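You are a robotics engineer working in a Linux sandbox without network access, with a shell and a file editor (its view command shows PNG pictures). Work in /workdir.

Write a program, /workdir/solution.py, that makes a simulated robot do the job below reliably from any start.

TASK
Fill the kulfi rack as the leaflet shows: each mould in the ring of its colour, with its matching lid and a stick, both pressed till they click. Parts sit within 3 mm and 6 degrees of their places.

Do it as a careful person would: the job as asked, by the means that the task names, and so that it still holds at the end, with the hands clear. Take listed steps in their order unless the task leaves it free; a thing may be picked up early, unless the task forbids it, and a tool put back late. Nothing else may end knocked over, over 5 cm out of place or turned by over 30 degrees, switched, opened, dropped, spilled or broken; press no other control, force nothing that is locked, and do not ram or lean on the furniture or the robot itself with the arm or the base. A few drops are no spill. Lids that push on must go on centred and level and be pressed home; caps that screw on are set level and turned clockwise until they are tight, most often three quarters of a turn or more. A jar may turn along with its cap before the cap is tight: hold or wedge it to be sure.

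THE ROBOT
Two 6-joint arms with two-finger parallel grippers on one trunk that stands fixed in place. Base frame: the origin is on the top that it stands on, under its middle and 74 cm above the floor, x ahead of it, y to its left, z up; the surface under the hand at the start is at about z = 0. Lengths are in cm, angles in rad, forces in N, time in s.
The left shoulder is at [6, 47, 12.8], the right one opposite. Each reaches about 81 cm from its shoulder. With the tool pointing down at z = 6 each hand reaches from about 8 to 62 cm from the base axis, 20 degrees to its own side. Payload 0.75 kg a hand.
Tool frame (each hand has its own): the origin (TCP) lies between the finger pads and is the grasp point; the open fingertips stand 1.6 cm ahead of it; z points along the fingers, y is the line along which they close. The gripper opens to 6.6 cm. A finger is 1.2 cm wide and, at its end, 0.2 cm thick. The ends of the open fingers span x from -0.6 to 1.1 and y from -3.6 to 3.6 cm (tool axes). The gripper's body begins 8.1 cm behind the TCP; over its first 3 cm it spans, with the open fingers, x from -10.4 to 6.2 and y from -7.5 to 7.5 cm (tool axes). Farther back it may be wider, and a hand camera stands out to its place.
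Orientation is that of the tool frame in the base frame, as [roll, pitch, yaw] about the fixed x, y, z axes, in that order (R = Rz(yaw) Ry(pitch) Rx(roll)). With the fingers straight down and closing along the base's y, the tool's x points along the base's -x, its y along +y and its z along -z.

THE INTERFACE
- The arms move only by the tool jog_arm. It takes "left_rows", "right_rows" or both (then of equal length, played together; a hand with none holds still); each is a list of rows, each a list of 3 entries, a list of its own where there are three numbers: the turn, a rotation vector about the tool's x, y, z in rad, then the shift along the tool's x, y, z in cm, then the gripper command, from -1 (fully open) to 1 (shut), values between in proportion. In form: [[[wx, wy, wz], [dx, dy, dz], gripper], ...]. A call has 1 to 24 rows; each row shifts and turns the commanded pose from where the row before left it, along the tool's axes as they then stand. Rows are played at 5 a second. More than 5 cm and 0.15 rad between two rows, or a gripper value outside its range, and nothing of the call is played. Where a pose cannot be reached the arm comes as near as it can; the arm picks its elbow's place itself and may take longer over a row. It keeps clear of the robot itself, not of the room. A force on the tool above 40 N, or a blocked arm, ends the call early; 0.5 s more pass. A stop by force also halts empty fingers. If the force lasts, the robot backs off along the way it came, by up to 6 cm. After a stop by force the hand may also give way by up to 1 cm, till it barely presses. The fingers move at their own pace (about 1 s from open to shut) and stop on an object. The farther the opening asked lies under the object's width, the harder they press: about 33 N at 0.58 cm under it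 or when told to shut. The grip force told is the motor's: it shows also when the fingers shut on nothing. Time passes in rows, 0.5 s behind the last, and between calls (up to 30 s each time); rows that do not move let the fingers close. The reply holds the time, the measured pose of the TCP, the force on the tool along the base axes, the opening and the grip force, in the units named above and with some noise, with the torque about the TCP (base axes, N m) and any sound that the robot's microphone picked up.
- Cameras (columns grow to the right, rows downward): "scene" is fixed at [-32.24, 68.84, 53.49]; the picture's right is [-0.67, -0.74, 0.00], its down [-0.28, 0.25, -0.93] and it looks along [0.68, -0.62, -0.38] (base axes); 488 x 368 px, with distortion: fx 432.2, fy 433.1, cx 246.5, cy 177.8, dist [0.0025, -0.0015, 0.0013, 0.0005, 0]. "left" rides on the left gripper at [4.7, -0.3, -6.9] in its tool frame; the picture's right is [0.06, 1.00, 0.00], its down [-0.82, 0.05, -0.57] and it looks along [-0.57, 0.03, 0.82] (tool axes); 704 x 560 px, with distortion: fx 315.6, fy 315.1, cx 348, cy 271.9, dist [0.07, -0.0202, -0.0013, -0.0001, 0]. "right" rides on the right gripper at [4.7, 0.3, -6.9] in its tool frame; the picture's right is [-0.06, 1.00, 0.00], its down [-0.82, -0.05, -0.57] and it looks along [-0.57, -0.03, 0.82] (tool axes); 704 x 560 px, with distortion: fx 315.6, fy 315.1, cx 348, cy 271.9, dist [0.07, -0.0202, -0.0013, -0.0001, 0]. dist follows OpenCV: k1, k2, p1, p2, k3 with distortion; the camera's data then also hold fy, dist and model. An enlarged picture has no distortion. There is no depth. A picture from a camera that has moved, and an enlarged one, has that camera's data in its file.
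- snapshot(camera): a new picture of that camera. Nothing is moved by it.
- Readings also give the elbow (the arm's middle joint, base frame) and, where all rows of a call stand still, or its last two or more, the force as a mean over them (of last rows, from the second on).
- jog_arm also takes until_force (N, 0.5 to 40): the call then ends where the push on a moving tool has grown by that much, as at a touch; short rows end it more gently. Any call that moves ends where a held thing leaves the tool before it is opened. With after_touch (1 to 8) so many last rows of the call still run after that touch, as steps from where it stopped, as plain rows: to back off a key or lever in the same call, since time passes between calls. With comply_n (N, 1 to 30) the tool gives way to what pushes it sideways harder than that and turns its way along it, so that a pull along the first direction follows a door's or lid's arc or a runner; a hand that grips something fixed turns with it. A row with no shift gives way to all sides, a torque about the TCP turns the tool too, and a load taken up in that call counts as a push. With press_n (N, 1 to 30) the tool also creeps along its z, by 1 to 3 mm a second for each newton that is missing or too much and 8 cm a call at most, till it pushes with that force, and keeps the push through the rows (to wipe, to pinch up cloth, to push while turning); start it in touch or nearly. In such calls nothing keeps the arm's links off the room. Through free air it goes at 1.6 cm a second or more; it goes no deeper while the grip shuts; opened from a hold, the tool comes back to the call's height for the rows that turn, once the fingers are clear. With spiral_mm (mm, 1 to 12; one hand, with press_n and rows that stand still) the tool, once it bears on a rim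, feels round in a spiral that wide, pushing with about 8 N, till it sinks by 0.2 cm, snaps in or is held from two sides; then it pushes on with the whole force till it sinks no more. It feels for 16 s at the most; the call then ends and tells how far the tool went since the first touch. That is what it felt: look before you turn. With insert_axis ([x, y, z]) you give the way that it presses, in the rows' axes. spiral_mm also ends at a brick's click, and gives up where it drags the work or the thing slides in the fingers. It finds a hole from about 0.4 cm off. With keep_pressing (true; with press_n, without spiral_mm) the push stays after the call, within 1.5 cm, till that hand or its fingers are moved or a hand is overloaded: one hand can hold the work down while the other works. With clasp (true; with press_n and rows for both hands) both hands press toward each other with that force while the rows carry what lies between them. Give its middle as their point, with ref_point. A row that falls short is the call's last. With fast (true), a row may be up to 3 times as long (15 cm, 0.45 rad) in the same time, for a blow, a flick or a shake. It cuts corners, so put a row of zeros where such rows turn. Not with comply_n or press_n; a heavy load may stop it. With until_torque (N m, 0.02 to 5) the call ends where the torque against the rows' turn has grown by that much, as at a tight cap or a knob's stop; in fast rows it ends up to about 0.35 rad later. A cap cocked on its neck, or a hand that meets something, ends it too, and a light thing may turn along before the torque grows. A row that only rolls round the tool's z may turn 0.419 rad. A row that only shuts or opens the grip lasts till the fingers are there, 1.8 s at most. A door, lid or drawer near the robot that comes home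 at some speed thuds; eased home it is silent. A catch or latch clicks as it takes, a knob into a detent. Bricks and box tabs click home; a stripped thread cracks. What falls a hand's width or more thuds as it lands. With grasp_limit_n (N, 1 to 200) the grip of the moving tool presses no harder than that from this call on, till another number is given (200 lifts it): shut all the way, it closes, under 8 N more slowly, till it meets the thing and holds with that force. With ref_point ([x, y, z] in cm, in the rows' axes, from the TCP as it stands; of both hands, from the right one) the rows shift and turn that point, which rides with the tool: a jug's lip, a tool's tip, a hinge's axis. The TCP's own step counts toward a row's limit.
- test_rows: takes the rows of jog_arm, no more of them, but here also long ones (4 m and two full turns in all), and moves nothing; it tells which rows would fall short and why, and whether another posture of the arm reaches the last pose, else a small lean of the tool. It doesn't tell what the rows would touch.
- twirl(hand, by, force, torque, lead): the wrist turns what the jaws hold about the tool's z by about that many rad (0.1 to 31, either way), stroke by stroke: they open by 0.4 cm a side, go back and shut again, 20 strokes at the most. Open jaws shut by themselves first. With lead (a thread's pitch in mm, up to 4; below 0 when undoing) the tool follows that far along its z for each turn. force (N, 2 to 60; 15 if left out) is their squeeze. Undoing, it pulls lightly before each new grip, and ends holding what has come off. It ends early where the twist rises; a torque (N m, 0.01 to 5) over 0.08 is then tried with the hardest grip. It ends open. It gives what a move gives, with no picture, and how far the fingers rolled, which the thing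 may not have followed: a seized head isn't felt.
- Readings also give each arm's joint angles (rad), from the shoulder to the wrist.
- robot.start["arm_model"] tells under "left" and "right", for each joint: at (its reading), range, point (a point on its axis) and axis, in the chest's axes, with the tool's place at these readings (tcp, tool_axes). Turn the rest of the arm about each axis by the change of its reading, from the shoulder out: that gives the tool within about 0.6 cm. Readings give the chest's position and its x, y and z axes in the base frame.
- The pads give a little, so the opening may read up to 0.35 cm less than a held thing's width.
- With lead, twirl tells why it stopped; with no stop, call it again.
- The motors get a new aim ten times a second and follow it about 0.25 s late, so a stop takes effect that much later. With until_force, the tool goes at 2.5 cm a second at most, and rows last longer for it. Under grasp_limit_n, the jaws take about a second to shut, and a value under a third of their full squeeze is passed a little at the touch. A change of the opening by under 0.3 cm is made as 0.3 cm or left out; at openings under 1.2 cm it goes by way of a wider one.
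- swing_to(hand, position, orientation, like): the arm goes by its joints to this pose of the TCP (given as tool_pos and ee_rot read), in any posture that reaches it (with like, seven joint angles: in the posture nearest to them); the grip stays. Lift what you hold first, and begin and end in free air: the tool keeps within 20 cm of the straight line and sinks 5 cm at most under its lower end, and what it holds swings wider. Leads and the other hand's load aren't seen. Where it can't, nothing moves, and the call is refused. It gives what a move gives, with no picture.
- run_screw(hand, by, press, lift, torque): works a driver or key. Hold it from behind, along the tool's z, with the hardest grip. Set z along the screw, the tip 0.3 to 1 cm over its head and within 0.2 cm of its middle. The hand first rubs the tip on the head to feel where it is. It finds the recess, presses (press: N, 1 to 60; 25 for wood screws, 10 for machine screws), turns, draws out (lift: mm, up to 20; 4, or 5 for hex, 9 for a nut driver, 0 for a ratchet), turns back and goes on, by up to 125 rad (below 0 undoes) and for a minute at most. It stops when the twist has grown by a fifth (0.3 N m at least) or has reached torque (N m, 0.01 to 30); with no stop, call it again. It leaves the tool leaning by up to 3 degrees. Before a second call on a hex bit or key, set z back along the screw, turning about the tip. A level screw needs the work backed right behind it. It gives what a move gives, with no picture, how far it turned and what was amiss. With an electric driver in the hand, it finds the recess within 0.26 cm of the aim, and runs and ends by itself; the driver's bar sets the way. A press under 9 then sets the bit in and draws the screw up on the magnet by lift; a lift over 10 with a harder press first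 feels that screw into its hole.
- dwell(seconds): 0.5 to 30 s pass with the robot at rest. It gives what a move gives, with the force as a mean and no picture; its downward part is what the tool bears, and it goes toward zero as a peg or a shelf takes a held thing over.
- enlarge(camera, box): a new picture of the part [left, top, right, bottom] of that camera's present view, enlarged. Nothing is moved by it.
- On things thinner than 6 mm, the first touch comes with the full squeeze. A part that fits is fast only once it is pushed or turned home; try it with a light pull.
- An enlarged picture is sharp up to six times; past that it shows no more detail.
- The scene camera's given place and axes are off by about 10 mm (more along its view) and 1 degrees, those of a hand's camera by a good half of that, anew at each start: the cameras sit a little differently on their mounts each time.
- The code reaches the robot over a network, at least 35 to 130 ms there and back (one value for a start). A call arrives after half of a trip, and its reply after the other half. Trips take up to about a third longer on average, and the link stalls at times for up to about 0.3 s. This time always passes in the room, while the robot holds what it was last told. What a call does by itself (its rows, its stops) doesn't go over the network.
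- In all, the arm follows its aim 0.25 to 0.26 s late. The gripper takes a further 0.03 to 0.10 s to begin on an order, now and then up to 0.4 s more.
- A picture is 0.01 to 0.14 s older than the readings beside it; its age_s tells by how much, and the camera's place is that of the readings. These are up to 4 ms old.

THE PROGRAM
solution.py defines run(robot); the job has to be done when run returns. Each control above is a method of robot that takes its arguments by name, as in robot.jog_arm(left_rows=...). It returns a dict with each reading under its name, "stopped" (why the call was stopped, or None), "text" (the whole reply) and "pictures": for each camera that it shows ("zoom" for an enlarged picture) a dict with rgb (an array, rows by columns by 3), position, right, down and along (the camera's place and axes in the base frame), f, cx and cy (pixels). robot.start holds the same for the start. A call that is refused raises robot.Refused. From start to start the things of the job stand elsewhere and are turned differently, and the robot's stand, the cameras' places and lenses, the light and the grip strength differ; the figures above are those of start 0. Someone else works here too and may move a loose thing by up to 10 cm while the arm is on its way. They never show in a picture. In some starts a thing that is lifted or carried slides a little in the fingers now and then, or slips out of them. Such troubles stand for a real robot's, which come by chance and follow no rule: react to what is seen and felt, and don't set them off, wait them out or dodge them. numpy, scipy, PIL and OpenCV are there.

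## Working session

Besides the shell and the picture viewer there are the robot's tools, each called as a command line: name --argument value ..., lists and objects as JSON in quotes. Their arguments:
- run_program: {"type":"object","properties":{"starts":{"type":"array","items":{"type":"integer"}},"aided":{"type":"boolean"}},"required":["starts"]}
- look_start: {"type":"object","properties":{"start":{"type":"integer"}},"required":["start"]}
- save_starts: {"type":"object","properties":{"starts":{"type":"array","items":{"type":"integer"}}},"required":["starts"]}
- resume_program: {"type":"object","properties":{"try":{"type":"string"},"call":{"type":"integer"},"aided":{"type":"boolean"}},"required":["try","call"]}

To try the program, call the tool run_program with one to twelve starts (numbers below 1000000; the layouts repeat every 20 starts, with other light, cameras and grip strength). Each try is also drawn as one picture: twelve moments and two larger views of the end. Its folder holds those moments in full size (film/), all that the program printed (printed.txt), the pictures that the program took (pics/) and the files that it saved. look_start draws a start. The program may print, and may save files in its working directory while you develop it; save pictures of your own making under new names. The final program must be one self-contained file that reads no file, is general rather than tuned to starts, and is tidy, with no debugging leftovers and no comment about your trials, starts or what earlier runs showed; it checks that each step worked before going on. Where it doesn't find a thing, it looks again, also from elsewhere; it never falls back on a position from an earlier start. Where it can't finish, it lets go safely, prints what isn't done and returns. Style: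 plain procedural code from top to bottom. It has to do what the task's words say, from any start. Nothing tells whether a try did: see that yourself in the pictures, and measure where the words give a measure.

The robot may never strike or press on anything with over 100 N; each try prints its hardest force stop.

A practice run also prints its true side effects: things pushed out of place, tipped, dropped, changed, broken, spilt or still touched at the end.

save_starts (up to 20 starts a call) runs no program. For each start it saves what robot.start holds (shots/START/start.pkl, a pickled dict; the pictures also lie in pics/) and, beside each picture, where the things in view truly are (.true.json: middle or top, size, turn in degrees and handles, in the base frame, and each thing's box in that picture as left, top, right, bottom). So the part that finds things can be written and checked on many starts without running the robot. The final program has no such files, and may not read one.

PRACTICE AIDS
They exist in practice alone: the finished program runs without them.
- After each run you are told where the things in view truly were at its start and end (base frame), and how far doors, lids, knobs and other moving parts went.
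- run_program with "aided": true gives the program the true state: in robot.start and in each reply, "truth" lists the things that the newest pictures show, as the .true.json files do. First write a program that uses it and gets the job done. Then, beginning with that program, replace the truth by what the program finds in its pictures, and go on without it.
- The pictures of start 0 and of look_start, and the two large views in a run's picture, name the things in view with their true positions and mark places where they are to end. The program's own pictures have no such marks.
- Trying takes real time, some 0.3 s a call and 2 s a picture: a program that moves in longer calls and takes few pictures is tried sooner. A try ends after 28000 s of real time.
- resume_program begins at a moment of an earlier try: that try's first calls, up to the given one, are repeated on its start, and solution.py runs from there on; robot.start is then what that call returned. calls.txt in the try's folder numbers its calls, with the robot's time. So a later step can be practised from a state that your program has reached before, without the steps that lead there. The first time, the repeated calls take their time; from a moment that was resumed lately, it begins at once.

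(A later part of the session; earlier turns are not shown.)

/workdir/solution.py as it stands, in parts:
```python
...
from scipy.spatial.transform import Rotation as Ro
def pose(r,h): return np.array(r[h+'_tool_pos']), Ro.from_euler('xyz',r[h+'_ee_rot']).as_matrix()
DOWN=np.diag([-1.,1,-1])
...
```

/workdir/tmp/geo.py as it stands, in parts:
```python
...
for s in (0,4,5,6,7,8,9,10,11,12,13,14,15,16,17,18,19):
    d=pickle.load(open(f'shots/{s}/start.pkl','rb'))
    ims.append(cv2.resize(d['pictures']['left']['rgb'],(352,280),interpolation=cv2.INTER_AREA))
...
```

```bash
cd /workdir; ls runs runs/$(ls runs | tail -1); cat runs/005*/printed.txt | cut -c1-170
```

```text
runs:
003_start1
004_start1
005_start1
005_start12

runs/005_start12:
calls.txt
film
film.png
log.pkl
pics
printed.txt
solution.py
right [ 25. -25.  25.] [-0.1   0.03 -0.11] [0.005 0.    0.   ] [0.86, -0.229, 0.0, 1.751, 0.003, 1.616, 0.86] None []
left [22.  5. 22.] [-0.23 -0.19 -0.8 ] [ 0.021  0.002 -0.004] [1.215, 0.337, 0.0, 1.168, -0.003, 1.658, 1.21] None []
left [22.  5. 22.] [-0.23 -0.18 -0.81] [ 0.021  0.002 -0.004] [1.215, 0.337, 0.0, 1.168, -0.005, 1.658, 1.211] None []
left [22.  5. 22.] [-0.2  -0.15 -0.81] [ 0.013 -0.    -0.004] [1.215, 0.328, 0.0, 1.18, -0.005, 1.646, 1.211] None []
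left [22.  5. 22.] [-0.2  -0.15 -0.81] [ 0.013 -0.    -0.004] [1.215, 0.328, 0.0, 1.18, -0.005, 1.646, 1.211] None []
left [22.  5. 22.] [-0.19 -0.14 -0.82] [ 0.013 -0.002 -0.004] [1.215, 0.326, 0.0, 1.182, -0.005, 1.642, 1.211] None []
left [22.  5. 22.] [-0.19 -0.14 -0.82] [ 0.013 -0.002 -0.004] [1.215, 0.326, 0.0, 1.182, -0.005, 1.642, 1.211] None []
left [22.  5. 22.] [-0.16 -0.14 -0.83] [ 0.011 -0.    -0.004] [1.213, 0.326, 0.0, 1.182, -0.003, 1.642, 1.21] None []
left [22.  5. 22.] [-0.16 -0.14 -0.83] [ 0.011 -0.    -0.004] [1.213, 0.326, 0.0, 1.182, -0.003, 1.642, 1.21] None []
left [22.  5. 22.] [-0.15 -0.13 -0.84] [ 0.011 -0.002 -0.004] [1.213, 0.326, 0.0, 1.185, -0.003, 1.641, 1.21] None []
left [22.  5. 22.] [-0.15 -0.13 -0.84] [ 0.011 -0.002 -0.004] [1.213, 0.326, 0.0, 1.185, -0.003, 1.641, 1.21] None []
left [22.  5. 22.] [-0.2   0.03 -0.75] [ 0.018 -0.    -0.002] [1.213, 0.326, 0.0, 1.183, -0.005, 1.649, 1.21] None []
left [22.  5. 22.] [-0.2   0.03 -0.75] [ 0.018 -0.    -0.002] [1.213, 0.326, 0.0, 1.183, -0.005, 1.649, 1.21] None []
left [36.  7. 25.] [0.24 0.46 0.08] [ 0.    -0.005  0.004] [0.92, 0.592, 0.0, 0.616, -0.003, 1.932, 0.922] None []
left [36.  7. 18.] [ 0.46  0.13 -0.69] [0.018 0.009 0.002] [0.92, 0.543, 0.0, 0.965, -0.003, 1.653, 0.92] None []
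left [38.  5. 18.] [-0.06  0.08  0.19] [-0.003 -0.002  0.002] [0.92, 0.661, 0.0, 0.73, 0.0, 1.747, 0.049] None []
left [38.  5. 18.] [ 0.08 -0.11 -0.84] [0.011 0.014 0.001] [0.923, 0.438, 0.0, 1.162, -0.01, 1.299, 0.054] None []
left [42.  0. 16.] [-0.14  0.12  0.07] [0.006 0.004 0.002] [0.923, 0.623, 0.0, 0.908, -0.019, 1.269, 0.054] None []
left [36. 10. 20.] [ 0.09 -0.2  -0.75] [0.002 0.006 0.   ] [0.89, 0.435, 0.0, 1.08, 0.002, 1.634, -0.682] None []
left [36.  7. 20.] [0.02 0.15 0.22] [ 0.001 -0.004 -0.002] [0.925, 0.524, 0.0, 0.901, -0.002, 1.716, 1.62] None []
left [40.  7. 18.] [ 0.01 -0.02 -0.77] [0.014 0.012 0.01 ] [0.946, 0.504, 0.0, 1.054, -0.213, 1.45, 0.965] None []
left [36.  7. 22.] [ 0.49  0.06 -0.32] [-0.015 -0.083  0.048] [0.883, 0.826, 0.0, 0.312, 0.106, 2.157, 0.635] None []
left [36.  7. 25.] [ 0.51 -0.08 -1.37] [-0.002 -0.059  0.04 ] [0.939, 0.553, 0.0, 0.733, -0.049, 1.819, 0.967] None []
left [36. 35. 28.] [-0.66 -0.07 -1.21] [-0.025 -0.073  0.046] [0.394, -0.183, 0.0, 1.642, -0.007, 1.606, 0.44] None []
left [34. 35. 22.] [-0.55 -0.16 -1.25] [-0.025 -0.066  0.045] [0.421, -0.236, 0.0, 1.897, -0.005, 1.412, 0.464] None []
left [34.  30.5 16. ] [-0.22 -0.33 -0.41] [-0.032 -0.08   0.044] [0.555, -0.134, 0.0, 1.97, -0.017, 1.223, 0.602] None []
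left [34. 35. 22.] [-0.8  -0.03 -1.63] [-0.014 -0.058  0.05 ] [0.424, -0.237, 0.0, 1.909, -0.012, 1.41, -0.311] None []
left [28. 33. 18.] [-0.41 -0.55 -1.52] [-0.029 -0.072  0.048] [0.951, -0.56, 0.0, 2.414, -0.576, 0.998, 1.255] None []
left [28. 40. 25.] [-1.43 -0.38 -2.16] [-0.028 -0.076  0.044] [0.346, -0.52, 0.0, 2.059, -0.002, 1.522, 0.389] None []
right [ 36. -15.  20.] [-0.32 -0.1   0.27] [0.004 0.002 0.   ] [0.82, 0.264, 0.0, 1.307, 0.003, 1.571, 0.82] None []
right [ 34. -12.  12.] [0.19 0.04 0.8 ] [ 0.009 -0.002 -0.002] [0.892, 0.335, 0.0, 1.45, 0.005, 1.347, 0.892] None []
right [ 36. -15.  15.] [-0.11  0.23 -1.07] [-0.016  0.02  -0.002] [0.822, 0.316, 0.0, 1.442, 0.003, 1.41, -0.051] None []
right [ 32. -22.  16.] [0.15 0.24 0.04] [-0.007  0.008  0.004] [0.726, -0.251, 0.0, 2.157, 0.113, 0.731, -0.218] None []
right [ 32. -22.  16.] [-0.1  -0.18 -0.03] [ 0.006 -0.    -0.002] [0.998, -0.159, 0.0, 2.072, -0.524, 0.99, 1.241] None []
right [32. -5. 20.] [ 0.07 -0.17  0.1 ] [ 0.002 -0.003 -0.007] [1.026, 0.347, 0.0, 1.196, -0.03, 1.424, 0.161] None []
right [32.  0. 18.] [ 0.2   0.04 -0.69] [-0.008  0.01  -0.004] [1.08, 0.351, 0.0, 1.333, -0.056, 1.038, 0.141] None []
right [34.  3. 15.] [0.02 0.15 0.58] [0.003 0.001 0.004] [1.084, 0.382, 0.0, 1.405, -0.098, 0.747, 0.173] None []
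right [36.  5. 15.] [-0.14  0.21  0.52] [ 0.003 -0.004  0.005] [1.079, 0.403, 0.0, 1.454, -0.173, 0.504, 0.23] None []
right [36.  5. 15.] [-0.08 -0.19  0.02] [ 0.005  0.003 -0.003] [1.194, 0.478, 0.0, 1.347, -0.674, 0.773, 1.035] None []
right [36.  7. 18.] [-0.07 -0.01 -1.71] [-0.035  0.008 -0.003] [1.073, 0.431, 0.0, 1.405, -0.066, 0.468, 0.072] None []
right [32. -5. 20.] [-0.2   0.17 -0.67] [-0.009  0.003  0.003] [1.033, 0.363, 0.0, 1.197, -0.03, 1.419, 0.159] None []
right [ 25. -25.  25.] [-0.06  0.19 -0.03] [-0.002  0.002 -0.004] [0.864, -0.22, 0.0, 1.738, 0.002, 1.627, 0.866] None []
left [22.  5. 22.] [ 0.17 -0.19 -0.72] [ 0.018  0.005 -0.004] [1.206, 0.34, 0.0, 1.157, 0.0, 1.662, 1.201] None []
left [22.  5. 22.] [ 0.17 -0.19 -0.72] [ 0.018  0.005 -0.002] [1.206, 0.34, 0.0, 1.157, 0.0, 1.662, 1.203] None []
left [22.  5. 22.] [ 0.22 -0.19 -0.71] [ 0.02   0.002 -0.002] [1.206, 0.34, 0.0, 1.157, -0.005, 1.662, 1.203] None []
left [22.  5. 22.] [ 0.22 -0.19 -0.71] [ 0.02   0.002 -0.002] [1.206, 0.34, 0.0, 1.157, -0.005, 1.662, 1.203] None []
left [22.  5. 22.] [ 0.2  -0.2  -0.71] [ 0.018  0.004 -0.002] [1.206, 0.34, 0.0, 1.157, -0.003, 1.662, 1.203] None []
left [22.  5. 22.] [ 0.2  -0.2  -0.71] [ 0.018  0.004 -0.002] [1.206, 0.34, 0.0, 1.157, -0.003, 1.662, 1.203] None []
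left [22.  5. 22.] [ 0.19 -0.2  -0.71] [ 0.019 -0.001 -0.002] [1.208, 0.34, 0.0, 1.157, -0.007, 1.662, 1.204] None []
left [22.  5. 22.] [ 0.19 -0.2  -0.71] [ 0.019 -0.001 -0.002] [1.208, 0.34, 0.0, 1.157, -0.007, 1.662, 1.204] None []
left [22.  5. 22.] [ 0.15 -0.2  -0.7 ] [ 0.019 -0.    -0.002] [1.208, 0.34, 0.0, 1.157, -0.007, 1.662, 1.204] None []
left [22.  5. 22.] [ 0.15 -0.2  -0.7 ] [ 0.019 -0.    -0.002] [1.208, 0.34, 0.0, 1.157, -0.007, 1.662, 1.204] None []
left [22.  5. 22.] [ 0.11 -0.22 -0.7 ] [ 0.018  0.002 -0.002] [1.208, 0.34, 0.0, 1.157, -0.003, 1.662, 1.204] None []
left [22.  5. 22.] [ 0.11 -0.22 -0.7 ] [ 0.018  0.002 -0.002] [1.208, 0.34, 0.0, 1.157, -0.003, 1.662, 1.204] None []
left [36.  7. 25.] [0.04 0.11 0.54] [0.    0.    0.004] [0.925, 0.623, 0.0, 0.543, 0.0, 1.976, 0.929] None []
left [36.  7. 18.] [-0.04 -0.26 -0.67] [0.018 0.012 0.001] [0.93, 0.546, 0.0, 0.958, 0.0, 1.658, 0.93] None []
left [38.  5. 18.] [-0.19 -0.09  0.26] [ 0.001 -0.001  0.002] [0.925, 0.67, 0.0, 0.712, -0.002, 1.761, 0.052] None []
left [38.  5. 18.] [-0.01 -0.01 -0.91] [ 0.015  0.017 -0.001] [0.923, 0.436, 0.0, 1.166, -0.009, 1.3, 0.051] None []
left [42.  0. 16.] [-0.25  0.31  0.  ] [ 0.008  0.005 -0.003] [0.923, 0.614, 0.0, 0.925, -0.019, 1.264, 0.051] None []
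left [36. 10. 20.] [ 0.25 -0.35 -0.78] [0.007 0.007 0.002] [0.89, 0.447, 0.0, 1.061, 0.002, 1.646, -0.681] None []
left [36.  7. 20.] [0.09 0.15 0.16] [0.001 0.001 0.001] [0.923, 0.529, 0.0, 0.892, 0.002, 1.721, 1.623] None []
left [40.  7. 18.] [ 0.18 -0.12 -0.95] [0.017 0.012 0.011] [0.944, 0.517, 0.0, 1.04, -0.213, 1.456, 0.963] None []
left [36.  7. 22.] [ 0.76  0.09 -0.3 ] [-0.017 -0.085  0.055] [0.878, 0.841, 0.0, 0.279, 0.108, 2.169, 0.641] None []
left [36.  7. 25.] [ 0.44  0.11 -1.91] [ 0.016 -0.051  0.042] [0.939, 0.557, 0.0, 0.747, -0.051, 1.822, 0.967] None []
left [36. 35. 28.] [-0.97  0.22 -0.9 ] [-0.017 -0.068  0.047] [0.394, -0.19, 0.0, 1.641, -0.012, 1.623, 0.44] None []
left [34. 35. 22.] [-0.8   0.07 -1.12] [-0.016 -0.061  0.047] [0.421, -0.243, 0.0, 1.899, -0.012, 1.424, 0.468] None []
left [34.  30.5 16. ] [ 0.09 -0.03 -0.75] [-0.026 -0.076  0.046] [0.543, -0.124, 0.0, 1.97, -0.019, 1.218, 0.595] None []
left [34. 35. 22.] [-0.82 -0.1  -1.64] [-0.013 -0.059  0.05 ] [0.428, -0.237, 0.0, 1.909, -0.014, 1.41, -0.307] None []
left [28. 33. 18.] [-0.23 -0.5  -1.27] [-0.023 -0.069  0.045] [0.941, -0.557, 0.0, 2.403, -0.567, 1.004, 1.232] None []
left [28. 40. 25.] [-1.29 -0.19 -1.71] [-0.021 -0.079  0.05 ] [0.342, -0.517, 0.0, 2.042, -0.009, 1.536, 0.389] None []
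right [ 36. -15.  20.] [-0.29  0.03  0.16] [ 0.004 -0.    -0.002] [0.822, 0.267, 0.0, 1.306, 0.002, 1.567, 0.822] None []
right [ 34. -12.  12.] [ 0.07 -0.06  0.66] [ 0.009 -0.003  0.002] [0.894, 0.332, 0.0, 1.461, 0.002, 1.34, 0.89] None []
right [ 36. -15.  15.] [-0.14  0.06 -1.01] [-0.011  0.016 -0.   ] [0.82, 0.307, 0.0, 1.454, 0.003, 1.401, -0.056] None []
right [ 32. -22.  16.] [-0.12  0.03 -0.16] [-0.005  0.006 -0.001] [0.73, -0.262, 0.0, 2.176, 0.106, 0.719, -0.204] None []
right [ 32. -22.  16.] [-0.14 -0.14 -0.06] [ 0.009 -0.001  0.002] [1.0, -0.159, 0.0, 2.075, -0.525, 0.984, 1.243] None []
right [32. -5. 20.] [-0.05 -0.44 -0.07] [ 0.004 -0.001 -0.007] [1.023, 0.335, 0.0, 1.22, -0.026, 1.41, 0.159] None []
right [32.  0. 18.] [-0.03 -0.11 -0.38] [-0.009  0.008 -0.007] [1.084, 0.34, 0.0, 1.337, -0.059, 1.044, 0.148] None []
right [34.  3. 15.] [ 0.11 -0.03  0.51] [ 0.    -0.002 -0.002] [1.084, 0.38, 0.0, 1.414, -0.108, 0.744, 0.183] None []
right [36.  5. 15.] [-0.25  0.02  0.56] [-0.001  0.001  0.003] [1.079, 0.398, 0.0, 1.457, -0.164, 0.513, 0.225] None []
right [36.  5. 15.] [-0.15 -0.16  0.04] [-0.     0.003  0.003] [1.194, 0.476, 0.0, 1.349, -0.674, 0.771, 1.028] None []
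right [36.  7. 18.] [ 0.08  0.03 -1.34] [-0.025  0.006 -0.005] [1.072, 0.429, 0.0, 1.401, -0.056, 0.464, 0.063] None []
right [32. -5. 20.] [-0.24 -0.16 -0.26] [-0.009  0.006  0.005] [1.03, 0.351, 0.0, 1.203, -0.028, 1.428, 0.154] None []
```

```bash
cd /workdir; cat > tmp/v.py <<'E'
import pickle,sys,numpy as np,cv2
from PIL import Image
def sheet(ims,path,cols=4,w=352,labels=None):
    h=int(w*560/704); out=[]
    for i,im in enumerate(ims):
        x=cv2.resize(np.ascontiguousarray(im),(w,h),interpolation=cv2.INTER_AREA)
        cv2.putText(x,str(labels[i] if labels else i),(4,16),0,0.5,(255,0,0),2); out.append(x)
    while len(out)%cols: out.append(np.zeros_like(out[0]))
    Image.fromarray(np.vstack([np.hstack(out[i:i+cols]) for i in range(0,len(out),cols)])).save(path)
E
python3 -c "
import sys; sys.path.insert(0,'tmp')
from v import *
st,log=pickle.load(open('runs/005_start1/log.pkl','rb'))
idx=[i for i,e in enumerate(log) if 'pic' in e]
print([(i,log[i]['tag']) for i in idx])
sel=[2,10,13,15,17,18,25,26,27,28,31,33,34,36,37,38,39,40,41,43]
sheet([log[i]['pic']['rgb'] for i in sel],'tmp/a.png',4,380,sel)
"
```

```text
[(0, 'lids'), (2, 'finger'), (4, 'finger'), (6, 'finger'), (8, 'finger'), (10, 'finger'), (12, 'finger'), (13, 'zoom'), (14, 'rack'), (15, 'rack'), (16, 'rack'), (17, 'rack'), (18, 'rack'), (19, 'rack'), (20, 'rack'), (21, 'rack'), (22, 'rack'), (23, 'rack'), (24, 'moulds'), (25, 'moulds'), (26, 'moulds'), (27, 'moulds'), (28, 'moulds'), (30, 'lids'), (31, 'lids'), (32, 'lids'), (33, 'lids'), (34, 'lids'), (35, 'rack'), (36, 'rack'), (37, 'rack'), (38, 'rack'), (39, 'scene'), (40, 'rack'), (41, 'scene'), (42, 'rack'), (43, 'rack')]
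```

View /workdir/tmp/a.png

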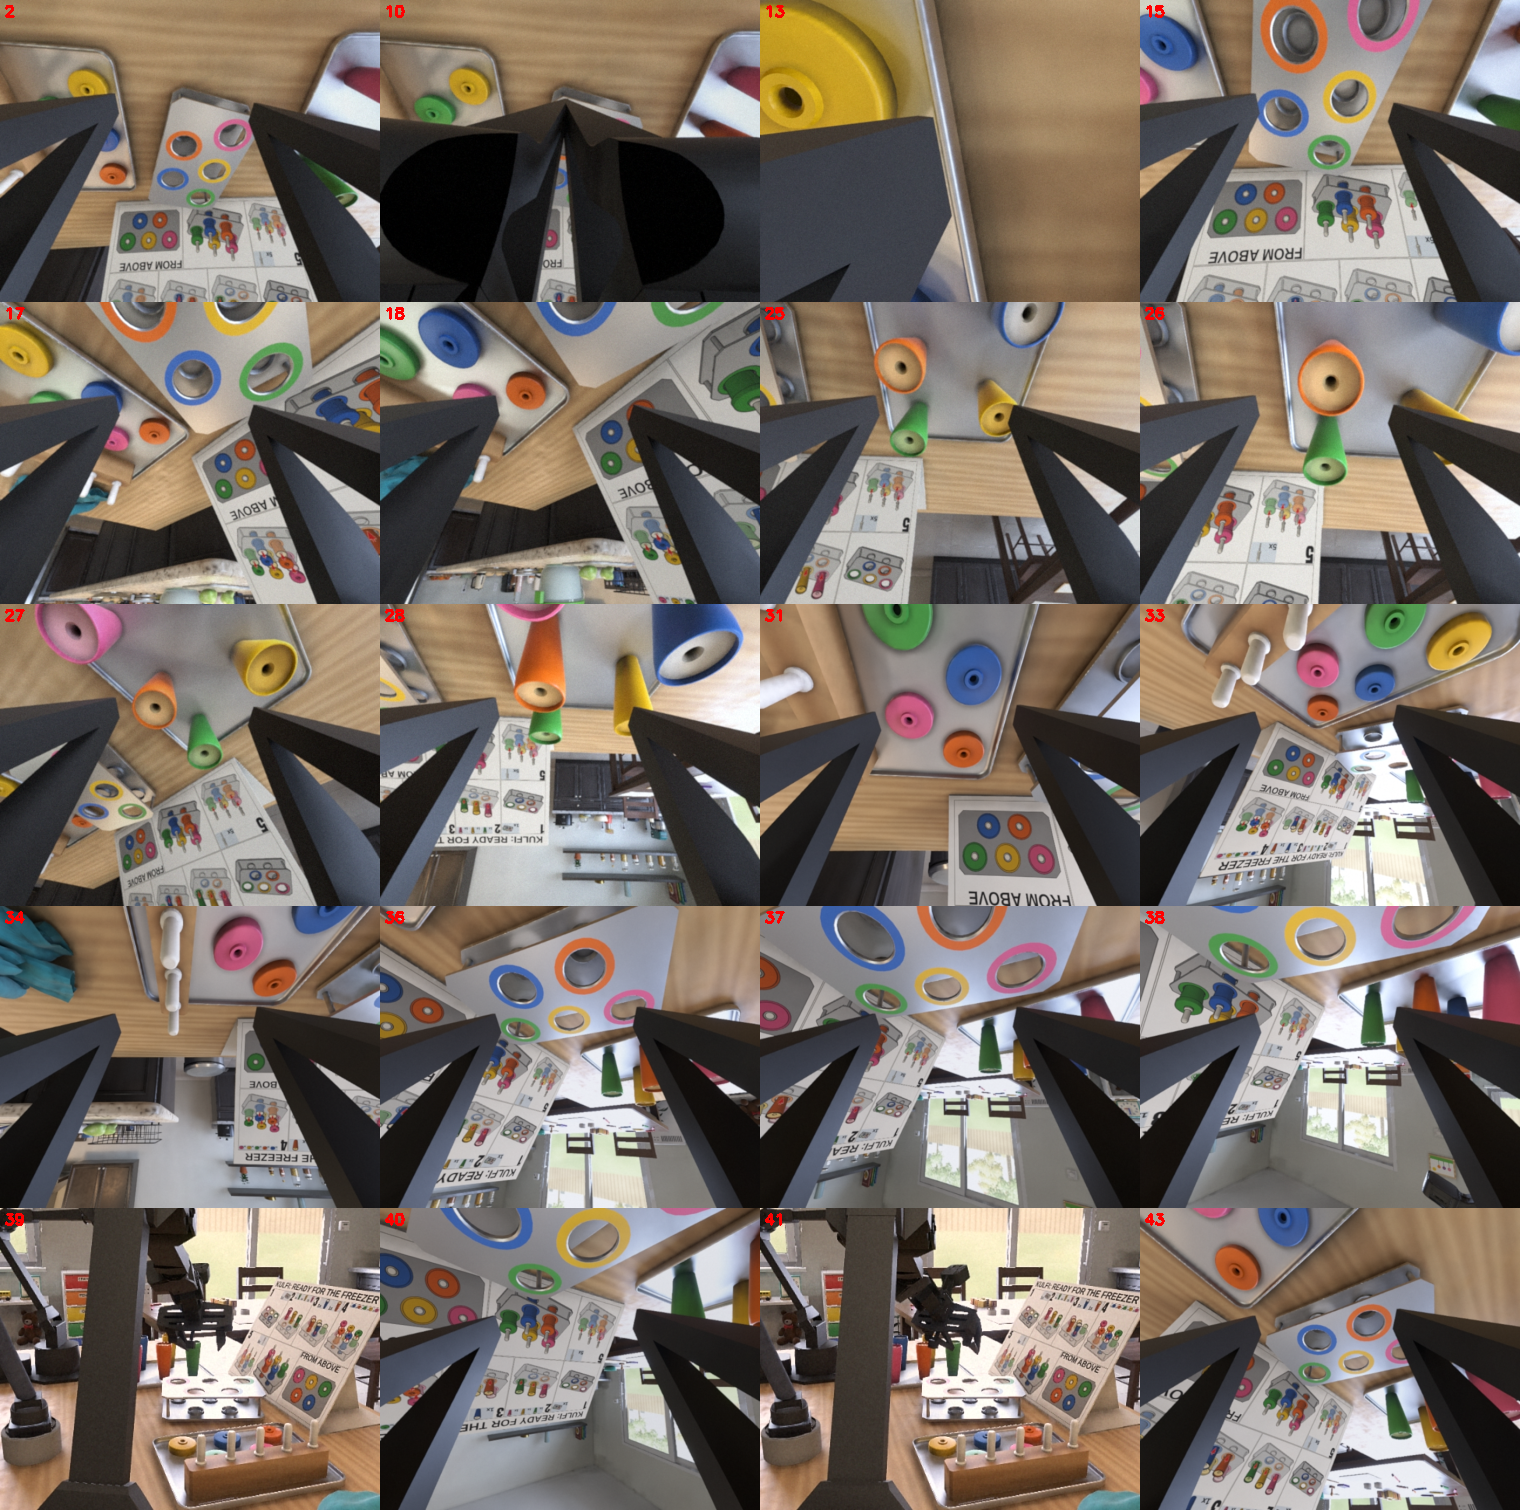

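```bash
cd /workdir; cat > tmp/vis.py <<'E'
import numpy as np, cv2
from scipy.spatial.transform import Rotation as Ro
from scipy.optimize import least_squares
HUE={'pink':335,'yellow':46,'green':120,'orange':20,'blue':215}
HW={'pink':22,'yellow':9,'green':35,'orange':10,'blue':16}
SAT={'pink':0.33,'yellow':0.6,'green':0.3,'orange':0.62,'blue':0.42}
def prep(pic):
    K=np.array([[pic['f'],0,pic['cx']],[0,pic.get('fy',pic['f']),pic['cy']],[0,0,1]])
    rgb=pic['rgb'].astype(np.float32)/255
    if 'dist' in pic:
        m=cv2.initUndistortRectifyMap(K,np.array(pic['dist'],float),None,K,rgb.shape[1::-1],cv2.CV_32FC1)
        rgb=np.clip(cv2.remap(rgb,m[0],m[1],cv2.INTER_CUBIC),0,1)
    hsv=cv2.cvtColor(cv2.GaussianBlur(rgb,(0,0),0.8),cv2.COLOR_RGB2HSV)
    R=np.array([pic['right'],pic['down'],pic['along']],float).T
    R=Ro.from_matrix(R).as_matrix()
    return dict(K=K,rgb=rgb,lin=rgb**2.2,hsv=hsv,R=R,p=np.array(pic['position'],float))
def score(v,c):
    h,s,b=v['hsv'].transpose(2,0,1)
    dh=np.abs((h-HUE[c]+180)%360-180)
    return (np.clip((HW[c]-dh)/4+0.5,0,1)*np.clip((s-SAT[c])/0.12+0.5,0,1)*(b>0.12)).astype(np.float32)
def proj(K,X):
    return X[...,:2]/X[...,2:]*[K[0,0],K[1,1]]+K[:2,2]
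def samp(img,P):
    return cv2.remap(img,P[...,0].astype(np.float32),P[...,1].astype(np.float32),cv2.INTER_LINEAR,borderMode=cv2.BORDER_CONSTANT)
def edges(v,S,uv,n,w):
    t=np.arange(-w-5,w+5.01,0.5)
    P=uv[:,None]+t[None,:,None]*n[:,None]
    s=samp(S,P); lin=samp(v['lin'],P)
    k=np.r_[np.ones(4),0,-np.ones(4)]/4
    resp=np.stack([np.correlate(x,k,'same') for x in s])
    resp=resp*(np.abs(t)<=w)*(1-0.3*np.abs(t)/w)
    j=resp.argmax(1); ok=resp.max(1)>0.45
    j=np.clip(j,10,len(t)-11); i=np.arange(len(uv))[:,None]
    off=np.zeros(len(uv))
    for it in range(2):
        seg=lin[i,j[:,None]+np.arange(-7,8)]
        a=seg[:,:3].mean(1); b=seg[:,-3:].mean(1); d=a-b
        m=((seg[:,2:-2]-b[:,None])*d[:,None]).sum(2)/((d*d).sum(1)[:,None]+1e-9)
        off=(np.clip(m,-0.1,1.1).sum(1)-5.5)*0.5
        if it==0: j=np.clip(j+np.round(off*2).astype(int),7,len(t)-8)
    e=t[j]+off
    ok&=seg[:,-3:].sum(2).min(1)>0.002
    return e,ok
E
cat > tmp/rack.py <<'E'
import sys; sys.path.insert(0,'tmp')
from vis import *
import pickle,json
from PIL import Image
COL=['pink','yellow','green','orange','blue']
def layout(g): return np.array([[-g[0],g[1]],[0,g[1]],[g[0],g[1]],[-g[3],-g[2]],[g[3],-g[2]]])
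def pts(g,N=48):
    a=np.arange(N)*2*np.pi/N; d=np.c_[np.cos(a),np.sin(a),0*a]
    L=layout(g); return [(c,np.r_[L[i],0]+d*r,d*sg) for i,c in enumerate(COL) for r,sg in ((g[4],1),(g[5],-1))]
def fit(v,R,t,g,free=False):
    S={c:score(v,c) for c in COL}; K=v['K']
    for w in (10,6,3,2,2):
        obs=[]
        for k,(c,X,d) in enumerate(pts(g)):
            if w>6 and k%2: obs.append((np.zeros(len(X),bool),np.zeros((len(X),2)),np.zeros((len(X),2))));continue
            uv=proj(K,X@R.T+t); T=np.roll(uv,-1,0)-np.roll(uv,1,0); n=np.c_[T[:,1],-T[:,0]]; n/=np.linalg.norm(n,axis=1)[:,None]
            n*=np.sign(((proj(K,(X+0.01*d)@R.T+t)-uv)*n).sum(1))[:,None]
            e,ok=edges(v,S[c],uv,n,w); obs.append((ok,uv+e[:,None]*n,n))
        def res(x):
            R2=Ro.from_rotvec(x[:3]).as_matrix()@R; g2=g.copy()
            if free: g2[[1,2,3,4,5]]+=[x[6],x[6],x[7],x[8],x[9]]
            return np.concatenate([((proj(v['K'],X@R2.T+t+x[3:6])-E)*n).sum(1)[ok] for (c,X,d),(ok,E,n) in zip(pts(g2),obs)])
        o=least_squares(res,np.zeros(10 if free else 6),loss='cauchy',f_scale=max(0.4,w/4)); x=o.x
        R=Ro.from_rotvec(x[:3]).as_matrix()@R; t=t+x[3:6]
        if free: g=g.copy(); g[[1,2,3,4,5]]+=[x[6],x[6],x[7],x[8],x[9]]
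    return R,t,g,o.fun,obs
def init(v,c,yaw,g):
    R=v['R'].T@Ro.from_euler('z',yaw).as_matrix(); t=v['R'].T@(c-v['p'])
    S={c:cv2.GaussianBlur(score(v,c),(0,0),2) for c in COL}
    best=None
    g2=g.copy(); g2[4]=(g[4]+g[5])/2
    P=[(c,X) for c,X,d in pts(g2,16)[::2]]
    sh=np.stack(np.meshgrid(np.arange(-3,3,.25),np.arange(-3,3,.25),[-1.5,-.75,0,.75,1.5]),-1).reshape(-1,3)
    for dy in np.radians([-6,-3,0,3,6]):
        R2=R@Ro.from_euler('z',dy).as_matrix()
        sc=sum(samp(S[c],proj(v['K'],(X[None]+sh[:,None])@R2.T+t)).sum(1) for c,X in P)
        if best is None or sc.max()>best[0]: best=(sc.max(),R2,t+R2@sh[sc.argmax()])
    return best[1:]
if __name__=='__main__':
  G=np.array([7.6,3.3,3.3,3.8,2.95,2.15])
  for run,c,yaw in (('005_start1',[38.3,6.9,5.6],-17),('005_start12',[37.4,10.8,5.6],-42)):
    st,log=pickle.load(open(f'runs/{run}/log.pkl','rb')); c=np.array(c)
    for i,e in enumerate(log):
        if e['tag']=='rack' or i==2:
            v=prep(e['pic']); R,t=init(v,c,np.radians(yaw),G)
            R,t,g,f,obs=fit(v,R,t,G,True)
            Rw=Ro.from_euler('z',yaw,degrees=True).as_matrix()
            Rc=Rw@R.T; pc=c-Rc@t
            print(i,e['h'],len(f),np.median(abs(f)).round(2),g.round(3),'err rot',np.degrees(Ro.from_matrix(Rc@v['R'].T).as_rotvec()).round(1),'pos',(pc-v['p']).round(2))
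E
python3 tmp/rack.py
```

```text
2 left 480 0.15 [7.6   3.309 3.309 3.784 2.891 2.081] err rot [ 0.9  0.2 -3.9] pos [ 1.3   0.56 -0.3 ]
14 left 449 0.16 [7.6   3.298 3.298 3.791 2.884 2.081] err rot [ 0.8 -0.  -3.9] pos [ 1.17  0.6  -0.45]
15 left 427 0.17 [7.6   3.296 3.296 3.797 2.885 2.095] err rot [ 0.6  0.1 -4. ] pos [ 1.19  0.65 -0.46]
16 left 345 0.19 [7.6   3.303 3.303 3.799 2.888 2.103] err rot [ 0.4  0.3 -4. ] pos [ 1.28 -0.37 -0.4 ]
17 left 274 0.19 [7.6   3.306 3.306 3.798 2.89  2.101] err rot [ 0.9 -0.3 -4. ] pos [ 1.35 -0.43 -0.09]
18 left 0 nan [ 7.6   -0.136 -0.136  0.808  4.758  3.435] err rot [ -0.8  -2.1 -66.1] pos [ 2.54  4.9  -1.86]
19 left 466 0.16 [7.6   3.298 3.298 3.803 2.888 2.098] err rot [ 0.3  0.4 -4.1] pos [ 0.71 -1.03 -0.43]
20 left 457 0.19 [7.6   3.299 3.299 3.792 2.883 2.088] err rot [ 1.   0.2 -4. ] pos [ 0.6   1.17 -0.46]
21 left 259 0.23 [7.6   3.294 3.294 3.794 2.883 2.097] err rot [ 1.4  0.1 -3.9] pos [ 1.26  0.72 -0.2 ]
22 left 473 0.16 [7.6   3.298 3.298 3.794 2.884 2.086] err rot [-0.   0.3 -3.9] pos [ 1.2   0.34 -0.62]
23 left 406 0.17 [7.6   3.297 3.297 3.793 2.884 2.086] err rot [ 1.  0. -4.] pos [ 1.14  0.67 -0.41]
35 right 312 0.16 [7.6   3.298 3.298 3.787 2.888 2.082] err rot [-1.5 -2.9  1.9] pos [ 0.49  1.02 -1.05]
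36 right 374 0.16 [7.6   3.296 3.296 3.792 2.886 2.098] err rot [-1.6 -3.1  2.1] pos [ 0.44  1.27 -0.65]
37 right 349 0.14 [7.6   3.292 3.292 3.799 2.885 2.098] err rot [-1.9 -3.2  2.1] pos [ 0.32  1.33 -0.41]
38 right 188 0.15 [7.6   3.295 3.295 3.802 2.886 2.099] err rot [-2.  -3.3  2. ] pos [ 0.23  1.42 -0.15]
40 right 215 0.14 [7.6   3.3   3.3   3.805 2.889 2.1  ] err rot [-2.  -2.6  2.4] pos [ 0.56  1.07 -0.03]
42 right 104 0.12 [7.6   9.212 9.212 3.8   2.891 2.09 ] err rot [-2.1 -3.6  1.8] pos [ 1.88  7.14 -0.11]
43 right 317 0.14 [7.6   3.29  3.29  3.787 2.883 2.082] err rot [-1.6 -2.9  2. ] pos [ 0.48  1.14 -1.05]
2 left 422 0.13 [7.6   3.305 3.305 3.787 2.889 2.087] err rot [-3.4  2.4  2.8] pos [ 0.49 -0.2  -0.27]
14 left 480 0.14 [7.6   3.3   3.3   3.795 2.885 2.082] err rot [-3.9  1.3  1.8] pos [ 0.63  0.15 -0.37]
15 left 457 0.2 [7.6   3.298 3.298 3.795 2.882 2.094] err rot [-4.   1.4  2.7] pos [ 0.55  0.05 -0.38]
16 left 240 0.24 [7.6   3.303 3.303 3.802 2.89  2.103] err rot [-3.8  1.9  2.2] pos [ 0.41 -0.41 -0.54]
17 left 184 0.17 [7.6   3.303 3.303 3.803 2.887 2.105] err rot [-4.1  2.3  2.6] pos [ 0.43 -0.6  -0.24]
18 left 0 nan [7.6   7.002 7.002 3.8   8.106 2.15 ] err rot [-3.6 -1.7 78.4] pos [12.06 -1.3  -3.73]
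19 left 356 0.19 [7.6   3.307 3.307 3.804 2.892 2.102] err rot [-3.3  1.8  2.7] pos [-0.13 -0.73 -0.68]
20 left 434 0.17 [7.6   3.301 3.301 3.794 2.88  2.082] err rot [-4.   0.9  2.4] pos [ 0.33  0.54 -0.25]
21 left 270 0.18 [7.6   3.305 3.305 3.792 2.889 2.095] err rot [-4.3  1.4  2.2] pos [ 0.64  0.05 -0.25]
22 left 474 0.15 [7.6   3.3   3.3   3.795 2.883 2.084] err rot [-4.6  0.3  1.7] pos [ 0.4  -0.19 -0.02]
23 left 472 0.17 [7.6   3.302 3.302 3.793 2.884 2.083] err rot [-3.6  1.4  2. ] pos [ 0.5   0.12 -0.54]
35 right 220 0.24 [7.6   3.316 3.316 3.853 2.882 2.057] err rot [-2.4 -1.5  2. ] pos [ 0.42 -0.39  0.46]
36 right 253 0.18 [7.6   3.278 3.278 3.811 2.878 2.069] err rot [-3.1 -1.3  1.9] pos [ 0.36 -0.36  0.71]
37 right 240 0.18 [7.6   3.3   3.3   3.806 2.886 2.104] err rot [-3.1 -1.7  1.8] pos [ 0.12 -0.53  0.57]
38 right 247 0.15 [7.6   3.294 3.294 3.805 2.884 2.094] err rot [-3.1 -1.8  1.7] pos [-0.   -0.57  0.42]
40 right 164 0.13 [7.6   2.868 2.868 1.111 3.29  2.39 ] err rot [ -3.6  -1.4 -17.7] pos [-4.35  4.72  2.2 ]
42 right 197 0.17 [7.6   3.297 3.297 3.817 2.887 2.089] err rot [-3.1 -1.9  1.8] pos [ 0.02 -0.67  0.29]
43 right 228 0.25 [7.6   3.301 3.301 3.821 2.88  2.061] err rot [-2.6 -1.4  2. ] pos [ 0.46 -0.26  0.59]
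numpy/_core/fromnumeric.py:3860: RuntimeWarning: Mean of empty slice.
  return _methods._mean(a, axis=axis, dtype=dtype,
numpy/_core/_methods.py:144: RuntimeWarning: invalid value encountered in scalar divide
  ret = ret.dtype.type(ret / rcount)
```

```bash
cd /workdir; cat > tmp/fing.py <<'E'
import sys; sys.path.insert(0,'tmp')
from vis import *
import pickle
from PIL import Image
st,log=pickle.load(open('runs/005_start12/log.pkl','rb'))
ims=[]
for i in (2,4,6,8):
    v=prep(log[i]['pic']); print(log[i]['r']['left_gripper_width'])
    ims.append(cv2.resize((v['rgb'][120:400,130:570]**0.7*255).astype(np.uint8),None,fx=1.6,fy=1.6,interpolation=cv2.INTER_CUBIC))
Image.fromarray(np.vstack([np.hstack(ims[:2]),np.hstack(ims[2:])])).save('tmp/a.png')
E
python3 tmp/fing.py
```

```text
6.59
5.0
3.3
1.69
```

View /workdir/tmp/a.png

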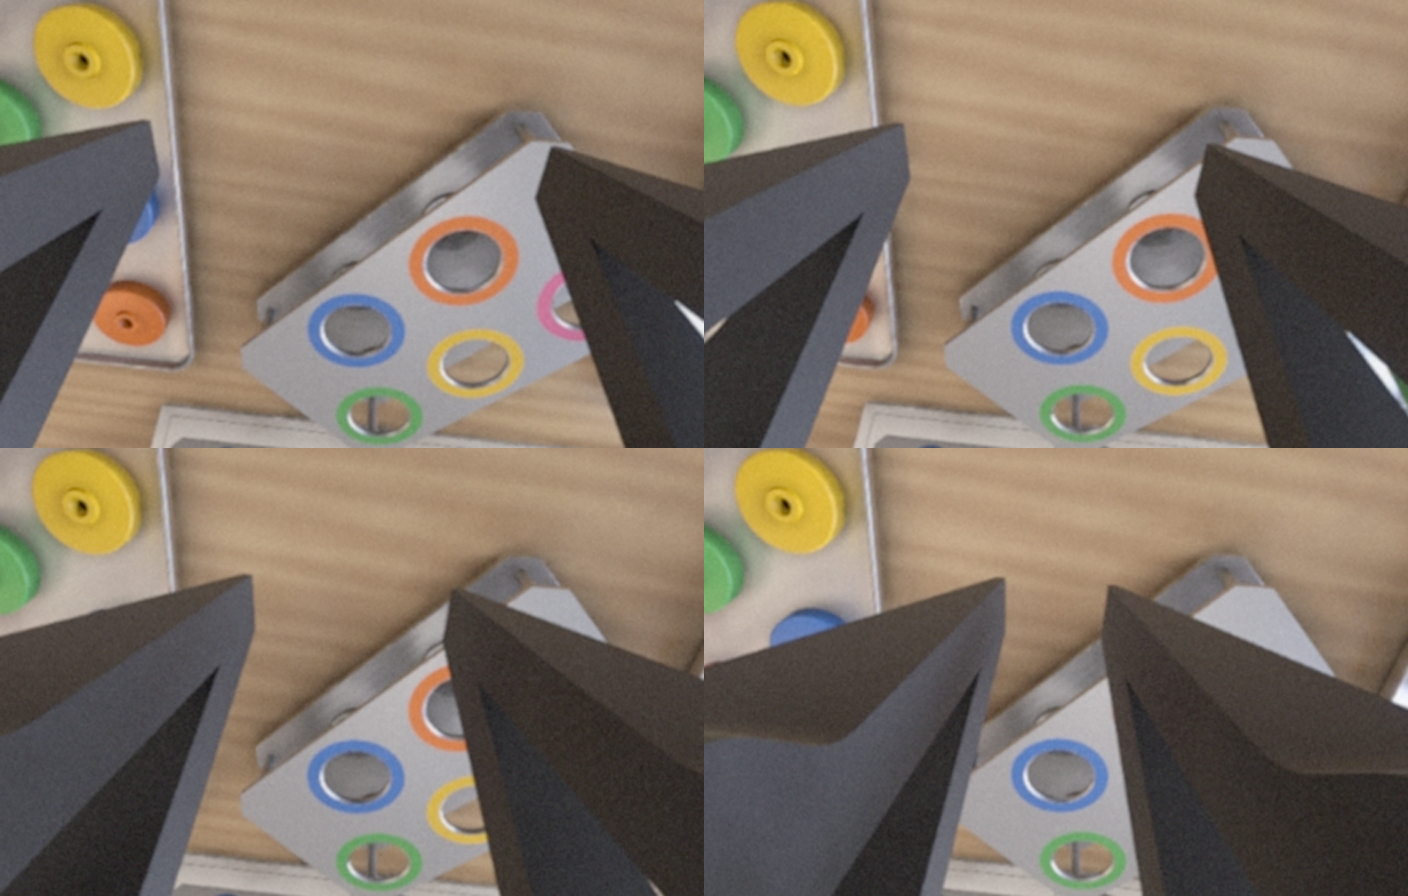

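```bash
cd /workdir; cat > tmp/fing.py <<'E'
import sys; sys.path.insert(0,'tmp')
from vis import *
import pickle
from PIL import Image
def toolcam(r,h,v):
    R=Ro.from_euler('xyz',r[h+'_ee_rot']).as_matrix(); p=np.array(r[h+'_tool_pos'])
    return R.T@v['R'], R.T@(v['p']-p)
data=[]
for s in range(20):
    d=pickle.load(open(f'shots/{s}/start.pkl','rb'))
    for h in ('left','right'):
        v=prep(d['pictures'][h]); data.append([v,*toolcam(d,h,v),d[h+'_gripper_width']/2,len(data)])
print(data[0][1].round(3),data[0][2],data[1][1].round(3),data[1][2]); print(np.std([d[2] for d in data[::2]],0),np.std([d[1] for d in data[::2]],0))
for run,k in (('005_start1',2),('005_start12',24)):
    st,log=pickle.load(open(f'runs/{run}/log.pkl','rb'))
    for i in (4,6,8):
        v=prep(log[i]['pic']); data.append([v,data[k][1],data[k][2],log[i]['r']['left_gripper_width']/2,k])
# params: xa,xb,z, lower dir(dx per -z, dy), top start dy, top dir (dx,dy)
m=np.array([1.1,-0.1,1.6,-0.3,0.0,0.15,0.3,0.3])
def model(m,h):
    P=[];Q=[]
    for s in (-1,1):
        A=np.array([m[0],s*h,m[2]]);B=np.array([m[1],s*h,m[2]])
        for a,d,ts,sg in ((A,B-A,np.linspace(.2,.8,8),1),(B,np.array([m[3],s*m[4],-1]),np.linspace(.2,2.0,10),1),(A+[0,s*m[5],0],np.array([m[6],s*m[7],-1]),np.linspace(.15,1.5,10),-1)):
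            for t in ts: P.append(a+t*d); Q.append(a+(t+.01*sg*s)*d)
    return np.array(P),np.array(Q)
def pr(v,Rc,pc,X,o): return proj(v['K'],(X-pc-o[:3])@(Ro.from_rotvec(o[3:]).as_matrix()@Rc))
def nrm(v,Rc,pc,P,Q,o):
    uv=pr(v,Rc,pc,P,o); T=pr(v,Rc,pc,Q,o)-uv; n=np.c_[-T[:,1],T[:,0]]; return uv,n/np.linalg.norm(n,axis=1)[:,None]
O=np.zeros((40,6))
for d in data:
    v,Rc,pc,h,k=d; hsv=v['hsv']; v['S']=np.clip((0.42-hsv[...,2])/0.15+0.5,0,1).astype(np.float32)
g=np.stack(np.meshgrid(*[np.arange(-1.2,1.21,.1)]*3),-1).reshape(-1,3)
for it in range(3):
  for d in data[:40]:
    v,Rc,pc,h,k=d
    P,Q=model(m,h); uv,n=nrm(v,Rc,pc,P,Q,np.zeros(6))
    U=proj(v['K'],(P[None]-pc-g[:,None])@Rc); S=cv2.GaussianBlur(v['S'],(0,0),2)
    sc=(samp(S,U-4*n)-samp(S,U+4*n)).mean(1); O[k,:3]=g[sc.argmax()]; O[k,3:]=0
  for w in (8,4,2):
    obs=[]
    for v,Rc,pc,h,k in data:
        P,Q=model(m,h); uv,n=nrm(v,Rc,pc,P,Q,O[k]); e,ok=edges(v,v['S'],uv,n,w); obs.append((uv+e[:,None]*n,n,ok))
    def res(x):
        m=x[:8];O=x[8:].reshape(40,6)
        return np.concatenate([((pr(v,Rc,pc,model(m,h)[0],O[k])-E)*n).sum(1)[ok] for (v,Rc,pc,h,k),(E,n,ok) in zip(data,obs)]+[O[:,:3].ravel()*0.5,O[:,3:].ravel()*100])
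    from scipy.sparse import lil_matrix
    N=sum(o[2].sum() for o in obs); J=lil_matrix((N+240,248),dtype=int); a=0
    for d,o in zip(data,obs): c=o[2].sum(); J[a:a+c,:8]=1; J[a:a+c,8+6*d[4]:14+6*d[4]]=1; a+=c
    for k in range(40):
        for j in range(3): J[N+3*k+j,8+6*k+j]=1; J[N+120+3*k+j,11+6*k+j]=1
    o=least_squares(res,np.r_[m,O.ravel()],loss='soft_l1',f_scale=0.5,jac_sparsity=J,x_scale='jac',max_nfev=25); m=o.x[:8]; O=o.x[8:].reshape(40,6)
    print(m.round(3),N,np.median(abs(o.fun[:N])).round(3))
print(O.mean(0).round(3),O.std(0).round(3)); print(O[:,:3].round(2).T); print([int(o[2].sum()) for o in obs])
E
time python3 tmp/fing.py
```

```text
[[ 0.06  -0.817 -0.574]
 [ 0.998  0.049  0.034]
 [ 0.001 -0.575  0.818]] [ 4.79734651 -0.36241007 -6.90486245] [[-0.06  -0.816 -0.575]
 [ 0.998 -0.049 -0.034]
 [-0.001 -0.576  0.818]] [ 4.6656857   0.31792914 -6.91208348]
[0.01544823 0.01568098 0.01602002] [[8.77623422e-04 5.92171005e-04 8.48697503e-04]
 [5.27500795e-05 9.30469845e-04 7.85144092e-04]
 [8.55196404e-04 8.37561606e-04 5.89004923e-04]]
[ 1.05   0.083  1.674 -0.358  0.093  0.174  0.209  0.438] 2220 0.14
[ 0.998 -0.007  1.642 -0.336  0.088  0.181  0.195  0.456] 2347 0.117
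[ 0.959 -0.044  1.638 -0.337  0.088  0.183  0.195  0.452] 2343 0.115
[ 0.953 -0.05   1.641 -0.337  0.088  0.186  0.195  0.455] 2368 0.114
[ 0.908 -0.096  1.603 -0.338  0.088  0.179  0.193  0.46 ] 2365 0.115
[ 0.883 -0.122  1.63  -0.338  0.088  0.179  0.194  0.456] 2347 0.113
[ 0.874 -0.127  1.643 -0.338  0.089  0.191  0.196  0.452] 2369 0.115
[ 0.876 -0.129  1.639 -0.338  0.088  0.178  0.193  0.46 ] 2366 0.115
[ 0.874 -0.132  1.63  -0.338  0.088  0.177  0.194  0.457] 2348 0.113
[ 0.018  0.054  0.001  0.001 -0.    -0.001] [0.505 0.348 0.496 0.005 0.003 0.006]
[[-0.1   0.17 -1.06 -0.77  0.38  0.02  0.4  -0.66 -0.26  0.19  0.29  0.1
   0.41  0.26 -0.15  0.56  0.19  0.72 -0.64  0.9  -0.52 -0.1  -0.6  -0.18
  -0.67 -0.16  0.73  0.2  -0.2   0.53 -0.33  0.31 -0.76  0.8   0.25  0.35
  -0.39  1.1  -0.24 -0.33]
 [-0.25  0.16  0.3   0.1  -0.13 -0.89  0.54 -0.2   0.22  0.25  0.58 -0.65
   0.09 -0.18 -0.45 -0.07 -0.02 -0.38  0.39  0.34  0.06  0.33 -0.17 -0.29
   0.17  0.07  0.06 -0.19 -0.56  0.29 -0.02  0.16  0.66 -0.26  0.12  0.66
   0.25  0.37  0.22  0.45]
 [-0.36 -0.27  0.43  0.77  0.2   0.48 -0.78  0.4  -0.76  0.45 -0.11  0.36
  -0.3  -0.07 -0.11 -0.08  0.36 -0.27  1.2  -0.62  0.49 -0.32  0.37  0.14
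   0.61 -0.89  0.1  -0.21 -0.4  -0.9   0.16  0.31  0.49  0.48 -0.61  0.29
  -0.02 -0.98 -0.15  0.18]]
[51, 54, 51, 53, 50, 53, 55, 47, 53, 56, 51, 50, 55, 53, 47, 55, 46, 52, 55, 50, 54, 46, 53, 54, 45, 50, 53, 54, 54, 55, 41, 53, 50, 51, 55, 53, 54, 48, 56, 55, 52, 55, 46, 48, 42, 34]
real	0m34.245s
user	0m33.705s
sys	0m1.390s
```

```bash
cd /workdir; cat > solution.py <<'E'
import numpy as np, time, pickle
from scipy.spatial.transform import Rotation as Ro
def pose(r,h): return np.array(r[h+'_tool_pos']), Ro.from_euler('xyz',r[h+'_ee_rot']).as_matrix()
DOWN=np.diag([-1.,1,-1])
def att(az,tilt,roll=0):
    return Ro.from_euler('z',az).as_matrix()@Ro.from_euler('y',-tilt).as_matrix()@DOWN@Ro.from_euler('z',roll).as_matrix()
def run(robot):
    r=robot.start
    cmd={h:pose(r,h) for h in ('left','right')}
    log=[]
    def go(h,p,R,g=-1):
        p=np.array(p,float); p0,R0=cmd[h]
        w=Ro.from_matrix(R0.T@R).as_rotvec()
        n=int(max(1,np.ceil(np.linalg.norm(p-p0)/3),np.ceil(np.linalg.norm(w)/0.13)))
        rows=[];Rc=R0
        for i in range(n):
            rows.append([list(w/n),list(Rc.T@(p-p0)/n),g]); Rc=Rc@Ro.from_rotvec(w/n).as_matrix()
        for i in range(0,n,24): r=robot.jog_arm(**{h+'_rows':rows[i:i+24]})
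        cmd[h]=(p,R)
    def zoom(h,X,size):
        pic=robot.snapshot(camera=h)['pictures'][h]
        d=np.array(X)-pic['position']; z=d@pic['along']; u=pic['f']*(d@pic['right'])/z+pic['cx']; v=pic['f']*(d@pic['down'])/z+pic['cy']; s=pic['f']*size/z/2
        log.append(robot.enlarge(camera=h,box=[int(max(0,u-s*1.25)),int(max(0,v-s)),int(min(704,u+s*1.25)),int(min(560,v+s))])['pictures']['zoom'])
    D=np.radians
    go('left',[22,20,22],att(0,0))
    go('left',[23,41,22],att(0,0))
    go('left',[23,41,22],att(D(-15),D(45)))
    go('left',[23,41.5,9],att(D(-15),D(45)))
    zoom('left',[29.6,41.1,5.3],13)
    go('left',[23,41.5,15],att(D(-15),D(30)))
    zoom('left',[29.6,41.1,9.5],7)
    go('left',[28,41,15],att(0,0))
    zoom('left',[29.6,41.1,9.5],7)
    go('right',[20,-20,22],att(0,0))
    go('right',[20,-25,20],att(D(30),D(40)))
    go('right',[20,-25,10],att(D(30),D(40)))
    zoom('right',[24.3,-22.2,7],7)
    go('right',[20,-25,20],att(D(30),D(40)))
    go('right',[20,-13,18],att(D(30),D(30)))
    go('right',[20,-13,7],att(D(30),D(30)))
    zoom('right',[25.9,-9,1.2],7)
    log.append(robot.enlarge(camera='scene',box=[150,0,330,140])['pictures']['zoom'])
    go('right',[25,-13,25],att(D(30),D(0)))
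    log.append(robot.enlarge(camera='scene',box=[150,0,330,140])['pictures']['zoom'])
    pickle.dump(log,open('log.pkl','wb'))
E
```

```text
(no output)
```

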